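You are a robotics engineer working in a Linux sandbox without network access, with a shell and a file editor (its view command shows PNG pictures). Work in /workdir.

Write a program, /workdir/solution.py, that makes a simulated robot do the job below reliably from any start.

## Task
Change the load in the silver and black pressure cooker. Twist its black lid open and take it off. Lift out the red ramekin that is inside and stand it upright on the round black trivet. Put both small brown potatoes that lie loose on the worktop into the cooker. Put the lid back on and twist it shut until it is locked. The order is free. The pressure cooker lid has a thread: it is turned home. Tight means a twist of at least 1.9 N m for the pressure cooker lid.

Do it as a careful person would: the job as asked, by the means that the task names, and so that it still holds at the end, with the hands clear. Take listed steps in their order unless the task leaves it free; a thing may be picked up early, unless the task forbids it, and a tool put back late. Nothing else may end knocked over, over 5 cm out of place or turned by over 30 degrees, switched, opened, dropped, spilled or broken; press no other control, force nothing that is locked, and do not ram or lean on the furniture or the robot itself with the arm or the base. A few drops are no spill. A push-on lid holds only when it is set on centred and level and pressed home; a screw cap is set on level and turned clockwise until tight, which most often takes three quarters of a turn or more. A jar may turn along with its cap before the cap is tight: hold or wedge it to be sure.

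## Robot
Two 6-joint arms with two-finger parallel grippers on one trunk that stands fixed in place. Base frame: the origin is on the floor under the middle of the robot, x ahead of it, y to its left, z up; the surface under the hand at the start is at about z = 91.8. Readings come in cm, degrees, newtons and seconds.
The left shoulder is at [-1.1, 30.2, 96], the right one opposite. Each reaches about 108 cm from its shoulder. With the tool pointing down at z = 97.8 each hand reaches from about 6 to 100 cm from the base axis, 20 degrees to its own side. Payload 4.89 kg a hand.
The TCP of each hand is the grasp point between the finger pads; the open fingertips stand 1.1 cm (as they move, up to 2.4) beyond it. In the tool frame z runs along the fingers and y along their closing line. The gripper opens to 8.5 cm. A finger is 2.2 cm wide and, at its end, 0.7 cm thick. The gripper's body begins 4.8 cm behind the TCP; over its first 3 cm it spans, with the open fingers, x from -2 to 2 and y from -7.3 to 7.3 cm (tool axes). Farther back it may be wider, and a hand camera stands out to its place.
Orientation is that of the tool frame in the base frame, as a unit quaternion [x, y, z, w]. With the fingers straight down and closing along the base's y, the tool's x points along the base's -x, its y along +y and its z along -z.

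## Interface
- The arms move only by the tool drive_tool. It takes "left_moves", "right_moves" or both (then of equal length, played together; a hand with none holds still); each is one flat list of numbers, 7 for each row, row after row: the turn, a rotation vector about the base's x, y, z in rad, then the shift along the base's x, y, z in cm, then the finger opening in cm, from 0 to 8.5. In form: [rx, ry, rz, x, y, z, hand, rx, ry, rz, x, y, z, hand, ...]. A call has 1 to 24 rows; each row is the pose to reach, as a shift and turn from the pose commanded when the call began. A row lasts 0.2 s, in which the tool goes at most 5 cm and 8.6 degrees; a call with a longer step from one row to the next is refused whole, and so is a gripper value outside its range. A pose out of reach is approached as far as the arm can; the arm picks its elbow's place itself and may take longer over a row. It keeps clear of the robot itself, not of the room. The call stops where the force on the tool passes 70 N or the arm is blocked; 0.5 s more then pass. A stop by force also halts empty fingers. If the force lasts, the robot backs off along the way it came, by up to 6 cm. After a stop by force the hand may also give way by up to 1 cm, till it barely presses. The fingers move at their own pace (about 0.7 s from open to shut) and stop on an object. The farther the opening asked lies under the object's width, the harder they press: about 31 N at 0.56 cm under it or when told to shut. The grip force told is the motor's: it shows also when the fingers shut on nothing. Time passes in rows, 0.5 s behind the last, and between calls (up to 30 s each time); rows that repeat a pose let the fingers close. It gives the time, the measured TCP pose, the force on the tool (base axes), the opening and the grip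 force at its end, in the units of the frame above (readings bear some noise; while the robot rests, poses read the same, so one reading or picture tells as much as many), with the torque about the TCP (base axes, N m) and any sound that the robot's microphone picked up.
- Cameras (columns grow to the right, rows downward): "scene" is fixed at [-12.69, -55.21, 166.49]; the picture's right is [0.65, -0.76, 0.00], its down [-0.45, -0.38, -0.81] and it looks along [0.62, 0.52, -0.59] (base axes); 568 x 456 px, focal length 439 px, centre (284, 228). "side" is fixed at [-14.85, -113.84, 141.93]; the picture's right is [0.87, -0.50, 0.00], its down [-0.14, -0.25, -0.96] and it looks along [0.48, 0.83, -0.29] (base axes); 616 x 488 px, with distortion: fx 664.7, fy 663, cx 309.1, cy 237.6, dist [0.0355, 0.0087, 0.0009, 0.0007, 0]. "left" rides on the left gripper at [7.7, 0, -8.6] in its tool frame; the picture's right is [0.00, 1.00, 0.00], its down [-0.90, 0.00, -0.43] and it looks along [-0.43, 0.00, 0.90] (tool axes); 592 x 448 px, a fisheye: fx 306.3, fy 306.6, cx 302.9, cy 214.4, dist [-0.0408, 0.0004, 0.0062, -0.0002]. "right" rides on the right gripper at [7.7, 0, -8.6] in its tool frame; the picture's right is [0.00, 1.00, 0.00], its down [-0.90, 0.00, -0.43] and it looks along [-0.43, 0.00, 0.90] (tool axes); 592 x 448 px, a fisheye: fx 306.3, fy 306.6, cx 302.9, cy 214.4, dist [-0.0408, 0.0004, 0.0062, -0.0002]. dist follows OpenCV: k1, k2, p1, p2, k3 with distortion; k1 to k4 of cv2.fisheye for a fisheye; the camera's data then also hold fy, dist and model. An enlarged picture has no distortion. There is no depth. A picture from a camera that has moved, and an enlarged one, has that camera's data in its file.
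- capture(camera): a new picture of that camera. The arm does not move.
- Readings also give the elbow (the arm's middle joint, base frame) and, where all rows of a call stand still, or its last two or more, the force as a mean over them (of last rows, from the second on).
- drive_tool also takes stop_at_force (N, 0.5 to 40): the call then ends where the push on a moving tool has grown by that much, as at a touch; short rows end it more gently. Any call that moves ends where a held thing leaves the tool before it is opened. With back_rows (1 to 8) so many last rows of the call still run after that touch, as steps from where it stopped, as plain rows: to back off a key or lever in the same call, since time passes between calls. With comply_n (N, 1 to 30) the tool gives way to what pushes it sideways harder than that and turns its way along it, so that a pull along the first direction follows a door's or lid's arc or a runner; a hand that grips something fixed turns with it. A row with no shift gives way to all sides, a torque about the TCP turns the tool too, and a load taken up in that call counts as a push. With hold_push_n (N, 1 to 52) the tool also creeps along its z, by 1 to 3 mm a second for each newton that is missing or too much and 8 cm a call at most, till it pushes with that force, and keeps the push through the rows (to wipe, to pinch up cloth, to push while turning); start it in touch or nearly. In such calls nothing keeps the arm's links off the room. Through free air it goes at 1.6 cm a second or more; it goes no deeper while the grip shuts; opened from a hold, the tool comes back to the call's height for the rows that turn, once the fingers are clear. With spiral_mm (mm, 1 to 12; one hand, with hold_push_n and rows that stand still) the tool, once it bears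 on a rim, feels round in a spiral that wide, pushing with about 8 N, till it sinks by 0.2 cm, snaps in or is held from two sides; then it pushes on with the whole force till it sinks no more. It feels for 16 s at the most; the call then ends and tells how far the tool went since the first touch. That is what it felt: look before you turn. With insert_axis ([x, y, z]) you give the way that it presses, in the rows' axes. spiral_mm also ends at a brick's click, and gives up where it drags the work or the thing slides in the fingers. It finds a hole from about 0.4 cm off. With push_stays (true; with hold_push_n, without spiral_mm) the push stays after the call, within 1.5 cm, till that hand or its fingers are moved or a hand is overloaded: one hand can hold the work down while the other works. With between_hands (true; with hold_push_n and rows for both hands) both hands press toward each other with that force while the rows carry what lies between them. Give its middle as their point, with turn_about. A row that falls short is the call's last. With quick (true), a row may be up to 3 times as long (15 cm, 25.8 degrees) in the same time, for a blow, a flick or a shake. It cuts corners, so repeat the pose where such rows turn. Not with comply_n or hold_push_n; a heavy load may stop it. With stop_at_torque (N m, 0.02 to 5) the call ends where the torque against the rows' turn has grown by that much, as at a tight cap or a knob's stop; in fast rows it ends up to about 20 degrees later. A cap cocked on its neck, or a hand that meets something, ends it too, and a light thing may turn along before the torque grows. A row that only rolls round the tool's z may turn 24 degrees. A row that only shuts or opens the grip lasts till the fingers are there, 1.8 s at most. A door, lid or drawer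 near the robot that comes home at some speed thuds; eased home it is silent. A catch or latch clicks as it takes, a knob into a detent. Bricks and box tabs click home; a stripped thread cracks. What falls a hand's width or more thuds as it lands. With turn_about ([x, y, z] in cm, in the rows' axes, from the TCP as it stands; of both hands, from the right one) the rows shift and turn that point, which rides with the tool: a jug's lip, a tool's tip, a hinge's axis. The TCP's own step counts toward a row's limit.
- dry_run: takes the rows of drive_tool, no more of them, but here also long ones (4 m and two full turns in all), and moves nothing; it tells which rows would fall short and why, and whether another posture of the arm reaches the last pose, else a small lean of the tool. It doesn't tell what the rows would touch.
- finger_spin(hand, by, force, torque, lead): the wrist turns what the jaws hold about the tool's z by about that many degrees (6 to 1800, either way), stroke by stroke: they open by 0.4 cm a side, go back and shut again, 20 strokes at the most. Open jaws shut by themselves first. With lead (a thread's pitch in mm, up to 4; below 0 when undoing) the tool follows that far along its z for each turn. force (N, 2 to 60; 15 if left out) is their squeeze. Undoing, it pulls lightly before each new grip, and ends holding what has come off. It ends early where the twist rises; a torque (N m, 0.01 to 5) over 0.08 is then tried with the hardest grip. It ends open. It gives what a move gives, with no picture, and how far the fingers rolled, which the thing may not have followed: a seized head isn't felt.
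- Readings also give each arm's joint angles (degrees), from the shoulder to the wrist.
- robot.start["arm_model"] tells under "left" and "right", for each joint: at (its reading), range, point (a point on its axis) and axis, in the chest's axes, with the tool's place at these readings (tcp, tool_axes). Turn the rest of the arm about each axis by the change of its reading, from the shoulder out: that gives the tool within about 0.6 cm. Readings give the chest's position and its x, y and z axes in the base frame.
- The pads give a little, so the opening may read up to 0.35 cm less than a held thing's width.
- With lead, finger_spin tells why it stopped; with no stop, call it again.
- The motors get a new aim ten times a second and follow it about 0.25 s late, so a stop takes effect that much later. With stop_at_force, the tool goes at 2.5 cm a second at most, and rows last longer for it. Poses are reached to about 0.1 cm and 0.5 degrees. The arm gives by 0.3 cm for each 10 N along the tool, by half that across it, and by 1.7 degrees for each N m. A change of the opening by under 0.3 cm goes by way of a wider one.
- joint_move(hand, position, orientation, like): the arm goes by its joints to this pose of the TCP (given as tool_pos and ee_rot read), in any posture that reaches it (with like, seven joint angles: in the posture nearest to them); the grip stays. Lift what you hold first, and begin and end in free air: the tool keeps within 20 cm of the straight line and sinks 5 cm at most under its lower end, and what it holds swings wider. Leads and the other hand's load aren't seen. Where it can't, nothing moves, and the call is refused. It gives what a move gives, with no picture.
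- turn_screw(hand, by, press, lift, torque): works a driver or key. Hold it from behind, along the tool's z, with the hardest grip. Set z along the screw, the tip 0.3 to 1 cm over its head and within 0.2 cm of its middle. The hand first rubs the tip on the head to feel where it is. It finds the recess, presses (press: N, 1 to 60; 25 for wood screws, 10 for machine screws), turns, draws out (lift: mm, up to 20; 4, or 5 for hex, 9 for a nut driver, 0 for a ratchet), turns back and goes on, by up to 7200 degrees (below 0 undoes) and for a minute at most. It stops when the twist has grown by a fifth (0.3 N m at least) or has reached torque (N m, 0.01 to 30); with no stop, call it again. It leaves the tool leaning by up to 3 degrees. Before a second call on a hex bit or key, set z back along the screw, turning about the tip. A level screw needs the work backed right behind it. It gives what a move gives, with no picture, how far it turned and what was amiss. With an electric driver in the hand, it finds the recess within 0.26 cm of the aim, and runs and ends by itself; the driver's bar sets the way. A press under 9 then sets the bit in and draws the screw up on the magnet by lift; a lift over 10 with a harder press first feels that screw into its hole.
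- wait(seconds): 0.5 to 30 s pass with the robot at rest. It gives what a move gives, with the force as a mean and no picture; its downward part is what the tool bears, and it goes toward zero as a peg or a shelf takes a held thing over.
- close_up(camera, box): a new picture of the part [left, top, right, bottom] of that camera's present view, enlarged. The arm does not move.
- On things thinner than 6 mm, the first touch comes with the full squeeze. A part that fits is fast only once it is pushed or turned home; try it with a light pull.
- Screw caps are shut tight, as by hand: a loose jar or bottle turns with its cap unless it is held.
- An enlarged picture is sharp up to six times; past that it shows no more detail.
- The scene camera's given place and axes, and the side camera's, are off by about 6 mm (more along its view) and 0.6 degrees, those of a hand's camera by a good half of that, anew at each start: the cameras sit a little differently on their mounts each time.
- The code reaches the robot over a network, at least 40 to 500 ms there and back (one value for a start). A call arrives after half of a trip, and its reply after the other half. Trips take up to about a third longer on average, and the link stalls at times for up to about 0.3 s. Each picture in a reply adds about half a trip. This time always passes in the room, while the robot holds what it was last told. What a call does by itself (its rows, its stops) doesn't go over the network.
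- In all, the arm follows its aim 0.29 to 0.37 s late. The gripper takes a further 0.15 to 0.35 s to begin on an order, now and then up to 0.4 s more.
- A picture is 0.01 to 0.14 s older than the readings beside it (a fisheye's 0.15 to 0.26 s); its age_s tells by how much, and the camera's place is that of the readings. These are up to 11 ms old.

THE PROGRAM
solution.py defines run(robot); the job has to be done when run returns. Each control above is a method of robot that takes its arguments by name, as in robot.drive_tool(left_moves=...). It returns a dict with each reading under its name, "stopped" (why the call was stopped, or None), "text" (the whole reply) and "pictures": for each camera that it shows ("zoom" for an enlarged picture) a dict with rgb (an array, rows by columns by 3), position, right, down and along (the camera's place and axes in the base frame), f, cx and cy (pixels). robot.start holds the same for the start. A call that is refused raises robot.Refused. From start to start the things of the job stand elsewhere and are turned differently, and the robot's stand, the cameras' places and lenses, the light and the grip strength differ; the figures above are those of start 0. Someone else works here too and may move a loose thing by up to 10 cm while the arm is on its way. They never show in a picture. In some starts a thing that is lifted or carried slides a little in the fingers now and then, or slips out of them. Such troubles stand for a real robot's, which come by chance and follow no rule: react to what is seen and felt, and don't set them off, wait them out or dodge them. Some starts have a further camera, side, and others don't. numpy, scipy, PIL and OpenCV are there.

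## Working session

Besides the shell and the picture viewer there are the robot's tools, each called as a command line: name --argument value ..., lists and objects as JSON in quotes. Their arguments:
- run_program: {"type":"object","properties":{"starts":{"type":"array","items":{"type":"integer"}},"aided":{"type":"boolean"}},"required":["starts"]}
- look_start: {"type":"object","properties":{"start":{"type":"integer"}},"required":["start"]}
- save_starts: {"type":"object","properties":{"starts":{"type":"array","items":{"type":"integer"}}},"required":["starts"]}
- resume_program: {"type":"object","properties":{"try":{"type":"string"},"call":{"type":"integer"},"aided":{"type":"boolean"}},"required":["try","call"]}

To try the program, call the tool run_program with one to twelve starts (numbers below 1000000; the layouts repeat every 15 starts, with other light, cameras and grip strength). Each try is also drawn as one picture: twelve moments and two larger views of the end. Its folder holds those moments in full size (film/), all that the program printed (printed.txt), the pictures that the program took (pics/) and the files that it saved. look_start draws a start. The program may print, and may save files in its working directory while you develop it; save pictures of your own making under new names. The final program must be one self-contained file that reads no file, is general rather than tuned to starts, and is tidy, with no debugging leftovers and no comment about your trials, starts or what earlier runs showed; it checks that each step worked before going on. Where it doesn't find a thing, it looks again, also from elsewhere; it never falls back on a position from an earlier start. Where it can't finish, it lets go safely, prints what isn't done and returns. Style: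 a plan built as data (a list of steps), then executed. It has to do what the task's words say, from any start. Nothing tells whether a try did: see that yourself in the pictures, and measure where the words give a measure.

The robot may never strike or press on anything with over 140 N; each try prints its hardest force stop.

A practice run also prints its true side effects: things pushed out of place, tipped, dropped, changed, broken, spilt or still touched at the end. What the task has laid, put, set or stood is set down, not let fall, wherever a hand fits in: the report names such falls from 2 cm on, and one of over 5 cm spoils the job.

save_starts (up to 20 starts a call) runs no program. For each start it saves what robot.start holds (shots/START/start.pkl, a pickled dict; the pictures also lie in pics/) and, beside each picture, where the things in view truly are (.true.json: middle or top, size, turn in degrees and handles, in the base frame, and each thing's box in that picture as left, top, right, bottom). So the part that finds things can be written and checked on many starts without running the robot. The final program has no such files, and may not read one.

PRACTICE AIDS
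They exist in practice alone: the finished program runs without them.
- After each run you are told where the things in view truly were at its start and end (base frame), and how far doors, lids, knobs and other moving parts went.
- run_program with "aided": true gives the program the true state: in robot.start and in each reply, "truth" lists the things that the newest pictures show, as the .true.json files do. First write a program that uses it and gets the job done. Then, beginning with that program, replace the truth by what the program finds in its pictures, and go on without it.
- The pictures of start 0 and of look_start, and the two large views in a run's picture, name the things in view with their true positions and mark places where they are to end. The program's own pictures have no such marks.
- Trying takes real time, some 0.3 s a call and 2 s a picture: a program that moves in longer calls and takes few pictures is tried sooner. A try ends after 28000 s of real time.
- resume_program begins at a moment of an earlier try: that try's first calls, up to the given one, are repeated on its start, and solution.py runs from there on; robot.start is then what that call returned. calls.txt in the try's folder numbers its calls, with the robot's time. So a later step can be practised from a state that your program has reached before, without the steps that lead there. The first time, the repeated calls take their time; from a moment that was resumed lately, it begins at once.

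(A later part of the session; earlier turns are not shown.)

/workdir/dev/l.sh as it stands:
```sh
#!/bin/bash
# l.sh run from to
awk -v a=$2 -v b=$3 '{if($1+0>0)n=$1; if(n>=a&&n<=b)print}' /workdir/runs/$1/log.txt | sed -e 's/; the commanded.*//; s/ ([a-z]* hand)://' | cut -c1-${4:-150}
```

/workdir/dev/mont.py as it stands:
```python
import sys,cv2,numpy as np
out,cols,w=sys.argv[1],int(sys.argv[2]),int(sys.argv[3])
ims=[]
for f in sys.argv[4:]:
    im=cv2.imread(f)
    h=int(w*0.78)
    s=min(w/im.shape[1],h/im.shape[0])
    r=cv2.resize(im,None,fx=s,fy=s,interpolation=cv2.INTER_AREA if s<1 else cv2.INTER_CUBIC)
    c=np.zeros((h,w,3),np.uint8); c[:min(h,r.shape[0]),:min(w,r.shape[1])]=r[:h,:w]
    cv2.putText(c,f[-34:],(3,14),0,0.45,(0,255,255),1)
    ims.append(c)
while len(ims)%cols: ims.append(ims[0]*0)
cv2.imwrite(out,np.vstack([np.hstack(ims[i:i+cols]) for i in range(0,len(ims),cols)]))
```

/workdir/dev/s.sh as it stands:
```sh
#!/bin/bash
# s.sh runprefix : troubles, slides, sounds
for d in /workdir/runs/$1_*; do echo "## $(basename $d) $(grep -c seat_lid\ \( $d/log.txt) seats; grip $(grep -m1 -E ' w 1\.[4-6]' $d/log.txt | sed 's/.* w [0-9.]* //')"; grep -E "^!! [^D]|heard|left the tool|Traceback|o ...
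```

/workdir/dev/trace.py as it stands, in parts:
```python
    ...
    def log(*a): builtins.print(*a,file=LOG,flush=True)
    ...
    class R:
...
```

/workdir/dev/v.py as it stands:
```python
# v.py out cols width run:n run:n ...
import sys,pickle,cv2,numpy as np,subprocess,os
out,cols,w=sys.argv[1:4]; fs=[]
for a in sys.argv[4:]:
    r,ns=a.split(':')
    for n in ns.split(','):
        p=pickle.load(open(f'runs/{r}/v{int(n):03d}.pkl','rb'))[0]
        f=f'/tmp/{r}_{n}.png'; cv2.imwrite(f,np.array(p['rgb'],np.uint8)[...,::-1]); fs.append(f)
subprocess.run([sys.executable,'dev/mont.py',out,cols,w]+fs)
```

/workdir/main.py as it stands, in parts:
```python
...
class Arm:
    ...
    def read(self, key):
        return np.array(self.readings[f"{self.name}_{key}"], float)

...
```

run_program --starts '[25,22,32,33,34,35,36,37,38,39,40,41]' --aided true

```text
start 25: the program ran to its end; ended at 429 s after 203 calls; force stops 0; side effects: none; picture: runs/015_start25/film.png
truly, at the start (base frame, cm): pressure cooker middle [65.0, 5.0, 100.0], turned -90.0 degrees; trivet top [51.3, 37.2, 93.6], turned -44.0 degrees; potato middle [45.7, 1.2, 93.5], turned 8.0 degrees; potato middle [45.1, -53.1, 93.9], turned -151.0 degrees; pressure cooker lid middle [65.0, 5.0, 111.9], turned -90.0 degrees; cooker off key middle [54.0, 2.7, 96.2], slid to -0.0 (shut 0.0, open 0.2); cooker cook key middle [54.0, 7.3, 96.2], slid to -0.0 (shut 0.0, open 0.2)
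truly, at the end (base frame, cm): pressure cooker middle [65.0, 5.0, 100.0], turned -90.0 degrees; ramekin middle [51.2, 36.9, 95.9], turned -41.0 degrees; trivet top [51.3, 37.2, 93.6], turned -44.0 degrees; potato middle [65.2, 0.6, 96.5], turned -99.0 degrees; potato middle [65.2, 9.0, 96.9], turned -74.0 degrees; trivet middle [51.3, 37.2, 92.7], turned -44.0 degrees; pressure cooker lid middle [65.0, 5.0, 111.9], turned -89.0 degrees; cooker cook key middle [54.0, 7.3, 96.2], slid to -0.0 (shut 0.0, open 0.2)
truly, parts that move: cooker off key slides from 0 (shut) to 2 (open) mm: -0 at the start, -0 to -0 on the way, -0 at the end; cooker cook key slides from 0 (shut) to 2 (open) mm: -0 at the start, -0 to -0 on the way, -0 at the end; linen drawer slides from 0 (shut) to 400 (open) mm: 0 at the start, 0 to 0 on the way, 0 at the end; cutlery drawer slides from 0 (shut) to 400 (open) mm: 0 at the start, 0 to 0 on the way, 0 at the end; corn starch box flap turns from 0 (shut) to 170 (open) degrees: 100 at the start, 100 to 100 on the way, 100 at the end; end drawer slides from 0 (shut) to 400 (open) mm: 0 at the start, 0 to 0 on the way, 0 at the end
203 Done: the ramekin is on the trivet and both potatoes are in the locked cooker.

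start 22: the program ran to its end; ended at 540 s after 235 calls; force stops 0; side effects: none; picture: runs/015_start22/film.png
truly, at the start (base frame, cm): pressure cooker middle [70.0, 0.0, 100.0], turned -90.0 degrees; trivet top [53.1, 45.0, 93.6], turned -95.0 degrees; potato middle [78.1, -16.5, 93.9], turned 76.0 degrees; potato middle [65.3, -24.9, 93.9], turned -146.0 degrees; pressure cooker lid middle [70.0, 0.0, 111.9], turned -90.0 degrees; cooker off key middle [59.0, -2.3, 96.2], slid to -0.0 (shut 0.0, open 0.2); cooker cook key middle [59.0, 2.3, 96.2], slid to -0.0 (shut 0.0, open 0.2)
truly, at the end (base frame, cm): pressure cooker middle [70.0, 0.0, 100.0], turned -90.0 degrees; ramekin middle [52.6, 45.5, 95.9], turned -38.0 degrees; trivet top [53.1, 45.0, 93.6], turned -95.0 degrees; potato middle [70.2, -4.3, 96.5], turned -43.0 degrees; potato middle [70.0, 4.3, 96.9], turned -80.0 degrees; trivet middle [53.1, 45.0, 92.7], turned -95.0 degrees
truly, parts that move: cooker off key slides from 0 (shut) to 2 (open) mm: -0 at the start, -0 to -0 on the way, -0 at the end; cooker cook key slides from 0 (shut) to 2 (open) mm: -0 at the start, -0 to -0 on the way, -0 at the end; linen drawer slides from 0 (shut) to 400 (open) mm: 0 at the start, 0 to 0 on the way, 0 at the end; corn starch box flap turns from 0 (shut) to 170 (open) degrees: 100 at the start, 100 to 100 on the way, 100 at the end; baking soda box flap turns from 0 (shut) to 170 (open) degrees: 84 at the start, 84 to 84 on the way, 84 at the end; cutlery drawer slides from 0 (shut) to 400 (open) mm: 0 at the start, 0 to 0 on the way, 0 at the end; utensil drawer slides from 0 (shut) to 400 (open) mm: 0 at the start, 0 to 0 on the way, 0 at the end; end drawer slides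 from 0 (shut) to 400 (open) mm: 0 at the start, 0 to 0 on the way, 0 at the end
172 Trying to put the lid on and twist it tight: the lid slipped out of the fingers.
235 Done: the ramekin is on the trivet and both potatoes are in the locked cooker.

start 32: the program ran to its end; ended at 566 s after 266 calls; force stops 0; side effects: none; picture: runs/015_start32/film.png
truly, at the start (base frame, cm): pressure cooker middle [65.0, 0.0, 100.0], turned -90.0 degrees; trivet top [54.0, 34.4, 93.6], turned 62.0 degrees; potato middle [54.7, -19.8, 93.5], turned -18.0 degrees; potato middle [45.6, -32.6, 93.9], turned -55.0 degrees; pressure cooker lid middle [65.0, 0.0, 111.9], turned -90.0 degrees; cooker cook key middle [54.0, 2.3, 96.2], slid to -0.0 (shut 0.0, open 0.2); cooker off key middle [54.0, -2.3, 96.2], slid to -0.0 (shut 0.0, open 0.2)
truly, at the end (base frame, cm): pressure cooker middle [65.0, 0.0, 100.0], turned -91.0 degrees; ramekin middle [53.9, 34.1, 95.9], turned -79.0 degrees; trivet top [54.0, 34.4, 93.6], turned 62.0 degrees; potato middle [65.3, -4.3, 96.5], turned -121.0 degrees; potato middle [64.9, 4.0, 96.9], turned -104.0 degrees; trivet middle [54.0, 34.4, 92.7], turned 62.0 degrees; pressure cooker lid middle [65.0, 0.0, 111.9], turned -91.0 degrees
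truly, parts that move: cooker cook key slides from 0 (shut) to 2 (open) mm: -0 at the start, -0 to -0 on the way, -0 at the end; cooker off key slides from 0 (shut) to 2 (open) mm: -0 at the start, -0 to -0 on the way, -0 at the end; linen drawer slides from 0 (shut) to 400 (open) mm: 0 at the start, 0 to 0 on the way, 0 at the end; corn starch box flap turns from 0 (shut) to 170 (open) degrees: 100 at the start, 100 to 100 on the way, 100 at the end; cutlery drawer slides from 0 (shut) to 400 (open) mm: 0 at the start, 0 to 0 on the way, 0 at the end; utensil drawer slides from 0 (shut) to 400 (open) mm: 0 at the start, 0 to 0 on the way, 0 at the end; end drawer slides from 0 (shut) to 400 (open) mm: 0 at the start, 0 to 0 on the way, 0 at the end
89 Trying to stand the ramekin on the trivet: the ramekin does not stand on the trivet.
115 Trying to stand the ramekin on the trivet: the ramekin does not stand on the trivet.
243 Trying to see that the ramekin still stands: the ramekin does not stand on the trivet.
266 Done: the ramekin is on the trivet and both potatoes are in the locked cooker.

start 33: the program ran to its end; ended at 527 s after 250 calls; force stops 0; side effects: none; picture: runs/015_start33/film.png
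truly, at the start (base frame, cm): pressure cooker middle [60.0, -5.0, 100.0], turned -90.0 degrees; trivet top [45.1, 44.1, 93.6], turned -103.0 degrees; potato middle [59.0, -29.9, 93.5], turned 115.0 degrees; potato middle [54.9, -51.2, 93.9], turned -115.0 degrees; pressure cooker lid middle [60.0, -5.0, 111.9], turned -90.0 degrees; cooker off key middle [49.0, -7.3, 96.2], slid to -0.0 (shut 0.0, open 0.2); cooker cook key middle [49.0, -2.7, 96.2], slid to -0.0 (shut 0.0, open 0.2); pressure cooker cord middle [64.0, -29.0, 94.7]; pressure cooker plug middle [67.0, -31.9, 92.9], turned -87.0 degrees
truly, at the end (base frame, cm): pressure cooker middle [60.0, -5.0, 100.0], turned -90.0 degrees; ramekin middle [45.0, 43.8, 95.9], turned -47.0 degrees; trivet top [45.1, 44.1, 93.6], turned -103.0 degrees; potato middle [60.2, -0.7, 96.5], turned 77.0 degrees; potato middle [59.9, -8.8, 96.9], turned 97.0 degrees; pressure cooker lid middle [60.0, -5.0, 111.9], turned -90.0 degrees; trivet middle [45.1, 44.1, 92.7], turned -103.0 degrees; cooker off key middle [49.0, -7.2, 96.2], slid to -0.0 (shut 0.0, open 0.2); pressure cooker cord middle [64.0, -29.0, 94.7]; cooker cook key middle [49.0, -2.6, 96.2], slid to -0.0 (shut 0.0, open 0.2)
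truly, parts that move: cooker off key slides from 0 (shut) to 2 (open) mm: -0 at the start, -0 to -0 on the way, -0 at the end; cooker cook key slides from 0 (shut) to 2 (open) mm: -0 at the start, -0 to -0 on the way, -0 at the end; linen drawer slides from 0 (shut) to 400 (open) mm: 0 at the start, 0 to 0 on the way, 0 at the end; corn starch box flap turns from 0 (shut) to 170 (open) degrees: 100 at the start, 100 to 100 on the way, 100 at the end; baking soda box flap turns from 0 (shut) to 170 (open) degrees: 84 at the start, 84 to 84 on the way, 84 at the end; utensil drawer slides from 0 (shut) to 400 (open) mm: 0 at the start, 0 to 0 on the way, 0 at the end; cutlery drawer slides from 0 (shut) to 400 (open) mm: 0 at the start, 0 to 0 on the way, 0 at the end; end drawer slides from 0 (shut) to 400 (open) mm: 0 at the start, 0 to 0 on the way, 0 at the end
41 Trying to twist the lid open and lay it aside: the lid slipped out of the fingers.
106 Trying to stand the ramekin on the trivet: the ramekin does not stand on the trivet.
214 Trying to put the lid on and twist it tight: the lid slipped out of the fingers.
250 Done: the ramekin is on the trivet and both potatoes are in the locked cooker.

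start 34: the program ran to its end; ended at 451 s after 209 calls; force stops 0; side effects: none; picture: runs/015_start34/film.png
truly, at the start (base frame, cm): pressure cooker middle [60.0, 0.0, 100.0], turned -90.0 degrees; trivet top [49.8, 36.4, 93.6], turned 97.0 degrees; potato middle [41.5, -21.5, 93.5], turned -88.0 degrees; potato middle [43.8, -36.6, 93.9], turned 38.0 degrees; pressure cooker lid middle [60.0, 0.0, 111.9], turned -90.0 degrees; cooker cook key middle [49.0, 2.3, 96.2], slid to -0.0 (shut 0.0, open 0.2); cooker off key middle [49.0, -2.3, 96.2], slid to -0.0 (shut 0.0, open 0.2); pressure cooker cord middle [64.0, -23.9, 94.7]; pressure cooker plug middle [67.0, -27.0, 92.9], turned -90.0 degrees; trivet middle [49.8, 36.4, 92.7], turned 97.0 degrees
truly, at the end (base frame, cm): pressure cooker middle [60.0, 0.0, 100.0], turned -90.0 degrees; ramekin middle [50.2, 36.3, 95.9], turned -133.0 degrees; trivet top [49.8, 36.4, 93.6], turned 97.0 degrees; potato middle [60.2, -4.3, 96.5], turned -137.0 degrees; potato middle [59.7, 4.5, 96.9], turned 97.0 degrees; trivet middle [49.8, 36.4, 92.7], turned 97.0 degrees; pressure cooker lid middle [60.0, 0.0, 111.9], turned -89.0 degrees; pressure cooker cord middle [64.0, -23.9, 94.7]; cooker off key middle [49.0, -2.2, 96.2], slid to -0.0 (shut 0.0, open 0.2); cooker cook key middle [49.0, 2.3, 96.2], slid to -0.0 (shut 0.0, open 0.2)
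truly, parts that move: cooker cook key slides from 0 (shut) to 2 (open) mm: -0 at the start, -0 to -0 on the way, -0 at the end; cooker off key slides from 0 (shut) to 2 (open) mm: -0 at the start, -0 to -0 on the way, -0 at the end; linen drawer slides from 0 (shut) to 400 (open) mm: 0 at the start, 0 to 0 on the way, 0 at the end; corn starch box flap turns from 0 (shut) to 170 (open) degrees: 100 at the start, 100 to 100 on the way, 100 at the end; cutlery drawer slides from 0 (shut) to 400 (open) mm: 0 at the start, 0 to 0 on the way, 0 at the end; baking soda box flap turns from 0 (shut) to 170 (open) degrees: 84 at the start, 84 to 84 on the way, 84 at the end; end drawer slides from 0 (shut) to 400 (open) mm: 0 at the start, 0 to 0 on the way, 0 at the end
209 Done: the ramekin is on the trivet and both potatoes are in the locked cooker.

start 35: the program ran to its end; ended at 463 s after 198 calls; force stops 0; side effects: none; picture: runs/015_start35/film.png
truly, at the start (base frame, cm): pressure cooker middle [60.0, -5.0, 100.0], turned -90.0 degrees; trivet top [45.9, 21.6, 93.6], turned -4.0 degrees; potato middle [58.1, -27.0, 93.5], turned -117.0 degrees; potato middle [40.8, -47.8, 93.9], turned -63.0 degrees; pressure cooker lid middle [60.0, -5.0, 111.9], turned -90.0 degrees; pressure cooker cord middle [64.0, -28.9, 94.7]; cooker cook key middle [49.0, -2.7, 96.2], slid to -0.0 (shut 0.0, open 0.2); cooker off key middle [49.0, -7.3, 96.2], slid to -0.0 (shut 0.0, open 0.2); trivet middle [45.9, 21.6, 92.7], turned -4.0 degrees; pressure cooker plug middle [67.0, -32.0, 92.9], turned -90.0 degrees
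truly, at the end (base frame, cm): pressure cooker middle [60.0, -5.0, 100.0], turned -90.0 degrees; ramekin middle [45.8, 21.2, 95.9], turned -37.0 degrees; trivet top [45.9, 21.6, 93.6], turned -4.0 degrees; potato middle [60.1, -0.5, 96.5], turned -111.0 degrees; potato middle [60.1, -9.7, 96.9], turned -124.0 degrees; trivet middle [45.9, 21.6, 92.7], turned -4.0 degrees; pressure cooker lid middle [60.0, -5.0, 111.9], turned -89.0 degrees; cooker off key middle [49.0, -7.2, 96.2], slid to -0.0 (shut 0.0, open 0.2); pressure cooker cord middle [64.0, -28.9, 94.7]; cooker cook key middle [49.0, -2.7, 96.2], slid to -0.0 (shut 0.0, open 0.2)
truly, parts that move: cooker cook key slides from 0 (shut) to 2 (open) mm: -0 at the start, -0 to -0 on the way, -0 at the end; cooker off key slides from 0 (shut) to 2 (open) mm: -0 at the start, -0 to -0 on the way, -0 at the end; linen drawer slides from 0 (shut) to 400 (open) mm: 0 at the start, 0 to 0 on the way, 0 at the end; corn starch box flap turns from 0 (shut) to 170 (open) degrees: 100 at the start, 100 to 100 on the way, 100 at the end; cutlery drawer slides from 0 (shut) to 400 (open) mm: 0 at the start, 0 to 0 on the way, 0 at the end; end drawer slides from 0 (shut) to 400 (open) mm: 0 at the start, 0 to 0 on the way, 0 at the end
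198 Done: the ramekin is on the trivet and both potatoes are in the locked cooker.

start 36: the program ran to its end; ended at 532 s after 203 calls; force stops 0; side effects: none; picture: runs/015_start36/film.png
truly, at the start (base frame, cm): pressure cooker middle [65.0, 0.0, 100.0], turned -90.0 degrees; trivet top [50.8, 24.7, 93.6], turned 116.0 degrees; potato middle [57.6, -39.7, 93.5], turned 163.0 degrees; potato middle [69.8, -20.0, 93.9], turned -107.0 degrees; pressure cooker lid middle [65.0, 0.0, 111.9], turned -90.0 degrees; cooker cook key middle [54.0, 2.3, 96.2], slid to -0.0 (shut 0.0, open 0.2); cooker off key middle [54.0, -2.3, 96.2], slid to -0.0 (shut 0.0, open 0.2); trivet middle [50.8, 24.7, 92.7], turned 116.0 degrees
truly, at the end (base frame, cm): pressure cooker middle [65.0, 0.0, 100.0], turned -90.0 degrees; ramekin middle [50.8, 24.5, 95.9], turned -33.0 degrees; trivet top [50.8, 24.7, 93.6], turned 116.0 degrees; potato middle [65.1, 4.3, 96.5], turned 163.0 degrees; potato middle [64.6, -4.0, 96.9], turned 112.0 degrees; trivet middle [50.8, 24.7, 92.7], turned 116.0 degrees; pressure cooker lid middle [65.0, 0.0, 111.9], turned -90.0 degrees
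truly, parts that move: cooker cook key slides from 0 (shut) to 2 (open) mm: -0 at the start, -0 to -0 on the way, -0 at the end; cooker off key slides from 0 (shut) to 2 (open) mm: -0 at the start, -0 to -0 on the way, -0 at the end; linen drawer slides from 0 (shut) to 400 (open) mm: 0 at the start, 0 to 0 on the way, 0 at the end; corn starch box flap turns from 0 (shut) to 170 (open) degrees: 100 at the start, 100 to 100 on the way, 100 at the end; cutlery drawer slides from 0 (shut) to 400 (open) mm: 0 at the start, 0 to 0 on the way, 0 at the end; end drawer slides from 0 (shut) to 400 (open) mm: 0 at the start, 0 to 0 on the way, 0 at the end
203 Done: the ramekin is on the trivet and both potatoes are in the locked cooker.

start 37: the program ran to its end; ended at 467 s after 216 calls; force stops 0; side effects: none; picture: runs/015_start37/film.png
truly, at the start (base frame, cm): pressure cooker middle [70.0, 0.0, 100.0], turned -90.0 degrees; trivet top [53.1, 45.0, 93.6], turned -95.0 degrees; potato middle [78.1, -16.5, 93.9], turned 76.0 degrees; potato middle [65.3, -24.9, 93.9], turned -146.0 degrees; cooker cook key middle [59.0, 2.3, 96.2], slid to -0.0 (shut 0.0, open 0.2); pressure cooker lid middle [70.0, 0.0, 111.9], turned -90.0 degrees; cooker off key middle [59.0, -2.3, 96.2], slid to -0.0 (shut 0.0, open 0.2)
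truly, at the end (base frame, cm): pressure cooker middle [70.0, 0.0, 100.0], turned -91.0 degrees; ramekin middle [53.1, 44.6, 95.9], turned -43.0 degrees; trivet top [53.1, 45.0, 93.6], turned -95.0 degrees; potato middle [69.8, -4.3, 96.5], turned -49.0 degrees; potato middle [70.1, 4.0, 96.9], turned -154.0 degrees; trivet middle [53.1, 45.0, 92.7], turned -95.0 degrees
truly, parts that move: cooker cook key slides from 0 (shut) to 2 (open) mm: -0 at the start, -0 to -0 on the way, -0 at the end; cooker off key slides from 0 (shut) to 2 (open) mm: -0 at the start, -0 to -0 on the way, -0 at the end; linen drawer slides from 0 (shut) to 400 (open) mm: 0 at the start, 0 to 0 on the way, 0 at the end; corn starch box flap turns from 0 (shut) to 170 (open) degrees: 100 at the start, 100 to 100 on the way, 100 at the end; baking soda box flap turns from 0 (shut) to 170 (open) degrees: 84 at the start, 84 to 84 on the way, 84 at the end; cutlery drawer slides from 0 (shut) to 400 (open) mm: 0 at the start, 0 to 0 on the way, 0 at the end; utensil drawer slides from 0 (shut) to 400 (open) mm: 0 at the start, 0 to 0 on the way, 0 at the end; end drawer slides from 0 (shut) to 400 (open) mm: 0 at the start, 0 to 0 on the way, 0 at the end
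216 Done: the ramekin is on the trivet and both potatoes are in the locked cooker.

start 38: the program ran to its end; ended at 556 s after 251 calls; force stops 0; side effects: none; picture: runs/015_start38/film.png
truly, at the start (base frame, cm): pressure cooker middle [65.0, 5.0, 100.0], turned -90.0 degrees; trivet top [50.7, 31.9, 93.6], turned -7.0 degrees; potato middle [60.7, -21.5, 93.5], turned -78.0 degrees; potato middle [50.3, -14.1, 93.9], turned -18.0 degrees; pressure cooker lid middle [65.0, 5.0, 111.9], turned -90.0 degrees; cooker cook key middle [54.0, 7.3, 96.2], slid to -0.0 (shut 0.0, open 0.2); trivet middle [50.7, 31.9, 92.7], turned -7.0 degrees; cooker off key middle [54.0, 2.7, 96.2], slid to -0.0 (shut 0.0, open 0.2); pressure cooker cord middle [69.0, -18.9, 94.7]
truly, at the end (base frame, cm): pressure cooker middle [65.0, 5.0, 100.0], turned -90.0 degrees; ramekin middle [50.7, 31.7, 95.9], turned -37.0 degrees; trivet top [50.7, 31.9, 93.6], turned -7.0 degrees; potato middle [65.1, 9.8, 96.5], turned -108.0 degrees; potato middle [65.2, 0.3, 96.9], turned -87.0 degrees; trivet middle [50.7, 31.9, 92.7], turned -7.0 degrees; pressure cooker lid middle [65.0, 5.0, 111.9], turned -90.0 degrees; cooker cook key middle [54.0, 7.3, 96.2], slid to -0.0 (shut 0.0, open 0.2)
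truly, parts that move: cooker cook key slides from 0 (shut) to 2 (open) mm: -0 at the start, -0 to -0 on the way, -0 at the end; cooker off key slides from 0 (shut) to 2 (open) mm: -0 at the start, -0 to -0 on the way, -0 at the end; linen drawer slides from 0 (shut) to 400 (open) mm: 0 at the start, 0 to 0 on the way, 0 at the end; corn starch box flap turns from 0 (shut) to 170 (open) degrees: 100 at the start, 100 to 100 on the way, 100 at the end; cutlery drawer slides from 0 (shut) to 400 (open) mm: 0 at the start, 0 to 0 on the way, 0 at the end; utensil drawer slides from 0 (shut) to 400 (open) mm: 0 at the start, 0 to 0 on the way, 0 at the end; end drawer slides from 0 (shut) to 400 (open) mm: 0 at the start, 0 to 0 on the way, 0 at the end
167 Trying to put the lid on and twist it tight: the lid slipped out of the fingers.
251 Done: the ramekin is on the trivet and both potatoes are in the locked cooker.

start 39: the program ran to its end; ended at 486 s after 231 calls; force stops 0; side effects: none; picture: runs/015_start39/film.png
truly, at the start (base frame, cm): pressure cooker middle [60.0, 5.0, 100.0], turned -90.0 degrees; trivet top [47.6, 45.2, 93.6], turned -47.0 degrees; potato middle [39.7, -10.7, 93.5], turned 169.0 degrees; potato middle [52.4, -52.5, 93.9], turned 121.0 degrees; pressure cooker lid middle [60.0, 5.0, 111.9], turned -90.0 degrees; cooker cook key middle [49.0, 7.3, 96.2], slid to -0.0 (shut 0.0, open 0.2); cooker off key middle [49.0, 2.7, 96.2], slid to -0.0 (shut 0.0, open 0.2); pressure cooker cord middle [64.0, -18.9, 94.7]
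truly, at the end (base frame, cm): pressure cooker middle [60.0, 5.0, 100.0], turned -90.0 degrees; ramekin middle [47.4, 45.0, 95.9], turned -45.0 degrees; trivet top [47.6, 45.2, 93.6], turned -47.0 degrees; potato middle [60.1, 0.7, 96.5], turned 81.0 degrees; potato middle [59.9, 9.6, 96.9], turned 115.0 degrees; pressure cooker lid middle [60.0, 5.0, 111.9], turned -90.0 degrees; trivet middle [47.6, 45.2, 92.7], turned -47.0 degrees; cooker cook key middle [49.0, 7.3, 96.2], slid to -0.0 (shut 0.0, open 0.2); cooker off key middle [49.0, 2.8, 96.2], slid to -0.0 (shut 0.0, open 0.2); pressure cooker cord middle [64.0, -18.9, 94.7]
truly, parts that move: cooker cook key slides from 0 (shut) to 2 (open) mm: -0 at the start, -0 to -0 on the way, -0 at the end; cooker off key slides from 0 (shut) to 2 (open) mm: -0 at the start, -0 to -0 on the way, -0 at the end; linen drawer slides from 0 (shut) to 400 (open) mm: 0 at the start, 0 to 0 on the way, 0 at the end; corn starch box flap turns from 0 (shut) to 170 (open) degrees: 100 at the start, 100 to 100 on the way, 100 at the end; baking soda box flap turns from 0 (shut) to 170 (open) degrees: 84 at the start, 84 to 84 on the way, 84 at the end; cutlery drawer slides from 0 (shut) to 400 (open) mm: 0 at the start, 0 to 0 on the way, 0 at the end; utensil drawer slides from 0 (shut) to 400 (open) mm: 0 at the start, 0 to 0 on the way, 0 at the end; end drawer slides from 0 (shut) to 400 (open) mm: 0 at the start, 0 to 0 on the way, 0 at the end
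195 Trying to put the lid on and twist it tight: the lid slipped out of the fingers.
231 Done: the ramekin is on the trivet and both potatoes are in the locked cooker.

start 40: the program ran to its end; ended at 422 s after 201 calls; force stops 0; side effects: none; picture: runs/015_start40/film.png
truly, at the start (base frame, cm): pressure cooker middle [65.0, 5.0, 100.0], turned -90.0 degrees; trivet top [51.3, 37.2, 93.6], turned -44.0 degrees; potato middle [45.7, 1.2, 93.5], turned 8.0 degrees; potato middle [45.2, -53.0, 93.9], turned -151.0 degrees; pressure cooker lid middle [65.0, 5.0, 111.9], turned -90.0 degrees; cooker cook key middle [54.0, 7.3, 96.2], slid to -0.0 (shut 0.0, open 0.2); cooker off key middle [54.0, 2.7, 96.2], slid to -0.0 (shut 0.0, open 0.2); trivet middle [51.3, 37.2, 92.7], turned -44.0 degrees
truly, at the end (base frame, cm): pressure cooker middle [65.0, 5.0, 100.0], turned -90.0 degrees; ramekin middle [51.1, 36.8, 95.9], turned -43.0 degrees; trivet top [51.3, 37.2, 93.6], turned -44.0 degrees; potato middle [65.2, 0.5, 96.5], turned -100.0 degrees; potato middle [65.0, 9.1, 96.9], turned -85.0 degrees; trivet middle [51.3, 37.2, 92.7], turned -44.0 degrees; pressure cooker lid middle [65.0, 5.0, 111.9], turned -91.0 degrees; cooker cook key middle [54.0, 7.3, 96.2], slid to -0.0 (shut 0.0, open 0.2)
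truly, parts that move: cooker cook key slides from 0 (shut) to 2 (open) mm: -0 at the start, -0 to -0 on the way, -0 at the end; cooker off key slides from 0 (shut) to 2 (open) mm: -0 at the start, -0 to -0 on the way, -0 at the end; linen drawer slides from 0 (shut) to 400 (open) mm: 0 at the start, 0 to 0 on the way, 0 at the end; corn starch box flap turns from 0 (shut) to 170 (open) degrees: 100 at the start, 100 to 100 on the way, 100 at the end; cutlery drawer slides from 0 (shut) to 400 (open) mm: 0 at the start, 0 to 0 on the way, 0 at the end; end drawer slides from 0 (shut) to 400 (open) mm: 0 at the start, 0 to 0 on the way, 0 at the end
201 Done: the ramekin is on the trivet and both potatoes are in the locked cooker.

start 41: the program ran to its end; ended at 448 s after 204 calls; force stops 0; side effects: none; picture: runs/015_start41/film.png
truly, at the start (base frame, cm): pressure cooker middle [60.0, 0.0, 100.0], turned -90.0 degrees; trivet top [47.2, 34.9, 93.6], turned -123.0 degrees; potato middle [43.2, -45.2, 93.5], turned -79.0 degrees; potato middle [55.3, -31.7, 93.9], turned -26.0 degrees; pressure cooker lid middle [60.0, 0.0, 111.9], turned -90.0 degrees; cooker cook key middle [49.0, 2.3, 96.2], slid to -0.0 (shut 0.0, open 0.2); cooker off key middle [49.0, -2.3, 96.2], slid to -0.0 (shut 0.0, open 0.2)
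truly, at the end (base frame, cm): pressure cooker middle [60.0, 0.0, 100.0], turned -90.0 degrees; ramekin middle [46.9, 34.5, 95.9], turned -45.0 degrees; trivet top [47.2, 34.9, 93.6], turned -123.0 degrees; potato middle [59.9, -4.5, 96.5], turned 72.0 degrees; potato middle [60.3, 4.2, 96.9], turned -74.0 degrees; trivet middle [47.2, 34.9, 92.7], turned -123.0 degrees; pressure cooker lid middle [60.0, 0.0, 111.9], turned -89.0 degrees; pressure cooker cord middle [64.0, -23.9, 94.7]; cooker off key middle [49.0, -2.3, 96.2], slid to -0.0 (shut 0.0, open 0.2); cooker cook key middle [49.0, 2.3, 96.2], slid to -0.0 (shut 0.0, open 0.2)
truly, parts that move: cooker cook key slides from 0 (shut) to 2 (open) mm: -0 at the start, -0 to -0 on the way, -0 at the end; cooker off key slides from 0 (shut) to 2 (open) mm: -0 at the start, -0 to -0 on the way, -0 at the end; linen drawer slides from 0 (shut) to 400 (open) mm: 0 at the start, 0 to 0 on the way, 0 at the end; corn starch box flap turns from 0 (shut) to 170 (open) degrees: 100 at the start, 100 to 100 on the way, 100 at the end; cutlery drawer slides from 0 (shut) to 400 (open) mm: 0 at the start, 0 to 0 on the way, 0 at the end; utensil drawer slides from 0 (shut) to 400 (open) mm: 0 at the start, 0 to 0 on the way, 0 at the end; end drawer slides from 0 (shut) to 400 (open) mm: 0 at the start, 0 to 0 on the way, 0 at the end
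204 Done: the ramekin is on the trivet and both potatoes are in the locked cooker.
```

```bash
cd /workdir; dev/s.sh 015 | cut -c1-150; grep -B4 "does not stand" runs/015_start3[23]/log.txt | grep -E "look|find ram" | cut -c1-150
```

```text
## 015_start22 1 seats; grip 37 
   . measure_lid_in_hand -> 1.39 (0.02 -0.03 6.50) 
171 408.6 l 63.1 69.65 118.3 R -53 0 0 F -0.37 0.13 1.28 T -0.01 w 0.0 29 row 9 (left hand): the held thing left the tool; the commanded pose is now t
!! Trying to put the lid on and twist it tight: the lid slipped out of the fingers.
## 015_start25 1 seats; grip 29 
## 015_start32 1 seats; grip 26 
!! Trying to stand the ramekin on the trivet: the ramekin does not stand on the trivet.
!! Trying to stand the ramekin on the trivet: the ramekin does not stand on the trivet.
!! Trying to see that the ramekin still stands: the ramekin does not stand on the trivet.
## 015_start33 2 seats; grip 29 
40 84.5 l 59.92 -4.91 118.33 R -29 0 0 F -0.28 0.07 0.46 T 0.03 w 0.0 23 row 8 (left hand): the held thing left the tool; the commanded pose is now th
!! Trying to twist the lid open and lay it aside: the lid slipped out of the fingers.
!! Trying to stand the ramekin on the trivet: the ramekin does not stand on the trivet.
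   . measure_lid_in_hand -> 1.32 (0.01 -0.05 6.66) 
208 451.6 l 59.99 -5.03 117.61 R -74 -1 0 F -0.8 -0.2 0.2 T 0.03 w 0.02 24 row 2 (left hand): the held thing left the tool; the commanded pose is now 
!! Trying to put the lid on and twist it tight: the lid slipped out of the fingers.
## 015_start34 1 seats; grip 37 
   . measure_lid_in_hand -> 0.67 (0.03 -0.02 6.01) 
## 015_start35 1 seats; grip 38 
## 015_start36 1 seats; grip 24 
## 015_start37 1 seats; grip 23 
## 015_start38 1 seats; grip 30 
   . measure_lid_in_hand -> 0.61 (-0.10 0.04 5.67) 
166 385.8 l 57.82 66.28 117.15 R -54 0 0 F 0.3 0.2 -0.6 T 0.01 w 0.0 24 row 8 (left hand): the held thing left the tool; the commanded pose is now the
!! Trying to put the lid on and twist it tight: the lid slipped out of the fingers.
## 015_start39 2 seats; grip 31 
   . measure_lid_in_hand -> 1.68 (-0.50 -0.10 6.94) 
   . measure_lid_in_hand -> 0.57 (0.06 -0.07 6.82) 
189 410.9 l 60.03 4.98 117.65 R -74 0 0 F -0.5 -0.4 1.0 T 0.01 w 0.0 20 row 2 (left hand): the held thing left the tool; the commanded pose is now the
!! Trying to put the lid on and twist it tight: the lid slipped out of the fingers.
## 015_start40 1 seats; grip 42 
## 015_start41 1 seats; grip 33 
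runs/015_start32/log.txt-   89 look locate look_down
runs/015_start32/log.txt-   . find ramekin (54.09 34.20 98.27) 6 0.50 -> (53.17 34.04 99.80)  
runs/015_start32/log.txt-   115 look locate look_down
runs/015_start32/log.txt-   . find ramekin (54.10 34.21 98.27) 6 0.50 -> (53.33 33.96 99.82)  
runs/015_start32/log.txt-   243 look locate look_down
runs/015_start32/log.txt-   . find ramekin (54.08 34.22 98.27) 6 0.50 -> (53.34 34.00 99.83)  
runs/015_start33/log.txt-   106 look locate look_down
runs/015_start33/log.txt-   . find ramekin (45.12 44.16 98.28) 6 0.50 -> (44.55 43.80 99.80)  
```

```bash
cd /workdir && dev/l.sh 015_start33 196 232 130 | grep -v truth; for f in runs/015_*/log.txt; do grep -E "find ramekin .* 6 0.50 -> \(" $f | head -1 | cut -c18-100; done; ./py dev/v.py /tmp/a.png 3 500 015_start32:89 015_start33:106,216
```

```text
196 431.1 l 60.05 -5.05 117.26 R -53 0 0 F 0.27 -0.27 -6.72 T 0.01 w 1.53 29 
197 432.7 l 60.06 -4.96 117.25 R -53 0 0 F 0.02 0.19 -6.19 T -0.04 w 1.53 29 
198 434.6 l 60.02 -5.03 116.74 R -53 0 0 F -1.1 0.8 -5.8 T -0.04 w 1.53 29 row 7 TOUCH
199 436.1 l 60.02 -5.03 116.74 R -53 0 0 F -1.9 -0.2 -6.6 T 0.0 w 1.49 29 row 4 TOUCH
   200 look seat_lid measure_lid_in_hand
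   . measure_lid_in_hand -> 0.07 (0.05 0.00 6.69) 
201 437.5 l 60.02 -5.03 116.74 R -53 0 0 F 1.38 -3.72 3.99 T -0.02 w 1.49 29 
202 441.9 l 60.0 -5.02 116.74 R -75 -1 0 F -0.2 -3.7 4.0 T 0.88 w 1.63 29 
203 443.7 l 59.99 -5.03 116.75 R -75 -1 0 F -1.4 -0.36 2.38 T 0.43 w 1.61 28 
204 445.6 l 60.0 -5.04 116.76 R -74 0 0 F -0.67 -0.81 2.19 T 0.51 w 1.55 29 
205 447.4 l 60.0 -5.04 116.76 R -74 0 0 F -0.18 -0.59 3.11 T 0.41 w 1.51 28 
206 448.6 l 60.01 -5.04 116.77 R -73 0 0 F 0.1 -0.5 -8.7 T 0.53 w 1.51 29 
207 450.2 l 60.01 -5.04 116.77 R -73 0 0 F -1.55 0.03 -9.07 T 0.61 w 1.51 28 
208 451.6 l 59.99 -5.03 117.61 R -74 -1 0 F -0.8 -0.2 0.2 T 0.03 w 0.02 24 row 2 the held thing left the tool
209 453.2 l 59.97 -5.04 117.62 R -74 -1 0 F -0.04 -0.09 -0.1 T -0.02 w 0.02 24 
210 454.5 l 59.97 -5.12 117.97 R -74 -1 0 F -0.1 0.1 -0.2 T 0.03 w 0.02 24 
211 456.1 l 59.98 -5.1 117.98 R -74 -1 0 F -0.05 -0.18 0.1 T 0.0 w 0.02 23 
212 457.3 l 59.99 -5.1 118.5 R -74 -1 0 F -0.1 0.0 -0.8 T -0.02 w 0.02 24 
213 458.9 l 59.99 -5.1 118.5 R -74 -1 0 F -0.2 0.08 0.02 T 0.03 w 0.02 24 
   . lid_comes_up -> True  
== seat_lid (60.34 -5.00 108.35)
214 461.4 l 60.32 -4.99 117.4 R -53 0 0 F -0.34 0.8 3.13 T 0.02 w 0.02 24 
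!! Trying to put the lid on and twist it tight: the lid slipped out of the fingers.
== let_go
== close_cooker
== grip_lid
215 463.4 l 60.37 -5.01 125.69 R -53 -1 0 F -0.11 0.26 0.6 T 0.03 w 0.02 23 
216 465.0 l 60.8 -6.54 126.12 R -53 -5 1 F 0.34 -0.25 0.12 T 0.01 w 0.02 23 
217 467.0 l 60.81 -6.54 126.12 R -53 -5 1 F 0.09 0.05 0.06 T 0.0 w 8.54 0 
   218 look locate look_down
   . bar_yaw (59.95 -4.96 110.00) -> 108.00  
   . find lid (59.99 -5.00 109.88) 18 0.55 -> (59.95 -4.96 110.00)  
   . bar_yaw (59.95 -4.96 110.00) -> 108.00  
219 469.5 l 60.05 -4.94 120.02 R -72 0 0 F -0.12 0.27 -0.07 T -0.01 w 4.51 0 
   220 look close_cooker grip_lid
   . bar_yaw (60.00 -4.96 110.03) -> 109.00  
   . find lid (59.95 -4.96 110.00) 3 0.35 -> (60.00 -4.96 110.03)  
221 472.7 l 59.89 -4.89 116.2 R -72 0 0 F 0.22 0.14 -0.14 T 0.0 w 4.51 0 
222 475.2 l 59.91 -4.99 114.86 R -72 0 0 F -0.3 -0.2 1.8 T 0.01 w 4.51 0 row 9 TOUCH
223 476.6 l 59.91 -4.99 114.86 R -72 0 0 F 0.1 0.1 1.9 T 0.03 w 4.51 0 row 4 TOUCH
224 478.2 l 59.95 -4.97 115.38 R -72 0 0 F -0.09 0.12 -0.05 T -0.01 w 4.51 0 
225 480.0 l 59.97 -4.97 115.37 R -72 0 0 F 0.27 0.16 0.45 T 0.05 w 1.55 29 
   226 look grip_lid measure_lid_in_hand
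   . measure_lid_in_hand -> 0.04 (-0.02 0.03 5.36) 
227 481.4 l 59.97 -4.97 115.37 R -72 0 0 F -2.0 0.1 -6.9 T 0.0 w 1.55 29 
228 483.0 l 59.97 -4.97 115.37 R -72 0 0 F -1.2 0.48 -9.07 T -0.06 w 1.55 29 
229 484.3 l 59.98 -4.97 115.37 R -72 0 0 F -2.7 0.7 -16.4 T -0.01 w 1.55 29 
230 485.9 l 59.98 -4.97 115.38 R -72 0 0 F -2.09 0.37 -18.5 T -0.02 w 1.55 29 
231 487.5 l 59.98 -4.97 115.38 R -72 0 0 F -2.61 0.81 -18.78 T -0.03 w 1.55 29 
232 489.3 l 59.97 -4.98 115.38 R -72 0 0 F 2.11 -0.08 -0.56 T -0.1 w 1.55 28 
   . lid_comes_up -> False  
== tighten_lid
 (53.05 44.90 98.27) 6 0.50 -> (52.09 45.32 99.59)  
 (51.22 37.22 98.27) 6 0.50 -> (51.10 36.92 98.65)  
 (54.09 34.20 98.27) 6 0.50 -> (53.17 34.04 99.80)  
 (45.12 44.16 98.28) 6 0.50 -> (44.55 43.80 99.80)  
 (49.80 36.35 98.26) 6 0.50 -> (49.99 36.20 99.01)  
 (45.87 21.61 98.27) 6 0.50 -> (45.71 21.24 98.70)  
 (50.85 24.70 98.27) 6 0.50 -> (50.63 24.58 98.98)  
 (53.30 44.99 98.28) 6 0.50 -> (53.06 44.54 99.26)  
 (50.75 31.93 98.26) 6 0.50 -> (50.35 31.72 99.58)  
 (47.68 45.19 98.28) 6 0.50 -> (46.95 44.88 99.44)  
 (51.22 37.10 98.26) 6 0.50 -> (50.95 36.65 98.43)  
 (47.14 35.05 98.28) 6 0.50 -> (46.45 34.68 99.56)  Traceback (most recent call last):
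  File "/workdir/dev/v.py", line 7, in <module>
    p=pickle.load(open(f'runs/{r}/v{int(n):03d}.pkl','rb'))[0]
                  ~~~~^^^^^^^^^^^^^^^^^^^^^^^^^^^^^^^^^^^^
FileNotFoundError: [Errno 2] No such file or directory: 'runs/015_start33/v216.pkl'
```

```bash
cd /workdir && cat > /tmp/q.py <<'E'
import glob,re,sys
for f in sorted(glob.glob('runs/01[45]_*/log.txt')):
    L=open(f).read().split('\n'); out=[]; prev=None; g=None; fm=[]
    for l in L:
        m=re.match(r'(\d+) ([\d.]+) ([lr]) (\S+) (\S+) (\S+) R.* w (\S+) (\d+)',l)
        if not m: continue
        n,t,h,x,y,z,w,ff=m.groups(); z=float(z); w=float(w); ff=int(ff)
        if g is None and ff>12 and w>0.2: g=(z,w,ff,h); fm=[]
        if g and h==g[3]:
            if ff<5 or w<0.1:
                k='L' if 1.2<g[1]<2 else 'R' if g[1]<1.2 else 'P'
                out.append(f'{k} {prev[0]-g[0]:.1f}/{prev[1]-g[1]:+.1f}/{min(fm)/g[2]:.2f}'+('!' if w<0.1 else '')); g=None
            else: fm.append(ff)
            prev=(z,w)
    print(f[5:16],' | '.join(out))
E
./py /tmp/q.py; for s in 015_start22 015_start38 014_start26; do grep -A16 "slipped" runs/$s/log.txt | grep "find lid.*-> (" | head -1; done
```

```text
014_start21 L -16.9/-0.0/0.97 | R -1.1/+0.0/0.97 | P 3.1/+0.0/1.00 | P 3.2/+0.0/0.97 | L 16.4/+0.7/1.00
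014_start22 L -16.3/-0.0/0.97 | R -0.8/-0.1/1.00 | P 3.1/+0.0/0.97 | P 3.4/+0.0/0.97 | L 16.4/+0.6/0.97
014_start23 L -16.9/+0.0/0.96 | R -1.0/-0.1/0.96 | P 3.0/+0.0/0.96 | P 3.1/+0.0/0.96 | L 1.9/-0.7/0.70! | L 16.5/+1.3/0.91
014_start24 L -16.9/-0.0/0.92 | R -0.9/-0.1/1.00 | P 3.1/+0.0/0.96 | P 3.1/+0.0/0.96 | L 16.4/+1.0/0.96
014_start25 L -15.8/+0.1/0.97 | P 0.7/-2.4/0.50 | R 0.8/-0.1/0.97 | R 0.1/-0.0/0.97 | R 0.6/-0.1/0.97
014_start26 L -16.2/-0.0/1.00 | R -1.0/-0.1/0.96 | P 3.2/-0.1/0.93 | P 3.1/+0.0/0.96 | L 3.2/+0.0/1.00! | L 16.4/+1.0/0.96
014_start27 L -16.9/-0.0/0.96 | R -1.0/-0.1/1.00 | P 3.1/-0.1/0.92 | P 3.2/+0.0/1.00 | L 16.5/+1.2/0.96
014_start28 L -16.8/+0.0/0.96 | R -1.0/-0.0/1.00 | P 3.2/+0.0/0.96 | P 3.1/+0.0/0.96 | L 16.4/+1.0/0.93
014_start29 L -16.3/+0.0/0.97 | R -0.8/-0.1/1.00 | P 3.1/-0.1/0.94 | P 3.1/+0.0/1.00 | L 16.4/+0.9/1.00
014_start31 L -16.5/+0.0/0.98 | R -1.0/-0.0/0.98 | P 3.1/+0.0/0.98 | P 3.0/-0.0/0.95 | L 16.3/+0.4/0.98
015_start22 L -15.5/+0.0/0.97 | R 0.5/-0.1/0.95 | P 3.1/-0.1/0.94 | P 3.4/+0.0/1.00 | L 3.0/-0.1/0.97! | L 16.4/+0.9/1.00
015_start25 L -16.9/-0.0/0.97 | R -1.0/+0.0/0.97 | P 3.2/-0.1/0.93 | P 3.1/+0.0/1.00 | L 16.4/+1.0/0.97
015_start32 L -17.0/-0.1/0.96 | R -0.9/-0.0/0.96 | R 0.1/+0.0/1.00 | P 3.2/+0.0/0.96 | P 3.1/+0.0/1.00 | L 16.4/+1.3/1.00 | R 0.0/+0.0/0.96
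015_start33 L 1.2/+0.0/0.97! | L -16.7/+0.0/0.97 | R -0.9/-0.0/0.97 | P 3.2/+0.0/1.00 | P 3.2/+0.0/0.97 | L 18.1/-0.1/0.97! | L -0.3/+0.9/0.97
015_start34 L -17.0/-0.0/0.97 | R -0.6/-0.0/1.00 | P 3.1/-0.1/0.95 | P 3.2/+0.0/1.00 | L 16.4/+0.8/0.97
015_start35 L -16.6/-0.0/1.00 | R -1.0/+0.0/0.97 | P 3.2/-0.1/0.95 | P 3.2/-0.0/0.92 | L 16.4/+0.6/0.97
015_start36 L -17.0/-0.0/1.00 | R -1.0/+0.0/0.96 | P 3.2/+0.0/0.96 | P 3.2/-0.0/0.96 | L 16.5/+1.3/1.00
015_start37 L -16.8/+0.0/0.96 | R -1.0/-0.1/0.96 | P 3.2/+0.0/0.96 | P 3.5/+0.0/0.96 | L 16.4/+1.2/0.96
015_start38 L -16.3/-0.0/0.97 | R -1.0/-0.1/0.97 | P 3.1/-0.0/0.93 | P 3.1/+0.0/0.97 | L 3.2/+0.0/0.97! | L 16.4/+0.9/0.97 | R 0.4/-0.1/0.96
015_start39 L -16.8/-0.0/0.97 | R -0.8/-0.1/0.97 | P 3.2/-0.1/0.90 | P 3.1/+0.0/1.00 | L 18.2/-0.2/0.97! | L -0.3/+0.9/1.00
015_start40 L -16.9/-0.0/0.98 | R -1.0/-0.0/0.98 | P 3.1/+0.0/0.98 | P 3.1/+0.0/1.00 | L 16.4/+0.5/0.98
015_start41 L -16.9/+0.0/0.97 | R -1.0/+0.0/1.00 | P 3.2/+0.0/1.00 | P 3.1/+0.0/0.97 | L 16.4/+0.8/0.97
   . find lid (52.17 60.36 93.38) 18 0.55 -> (51.57 60.10 93.26)  
```

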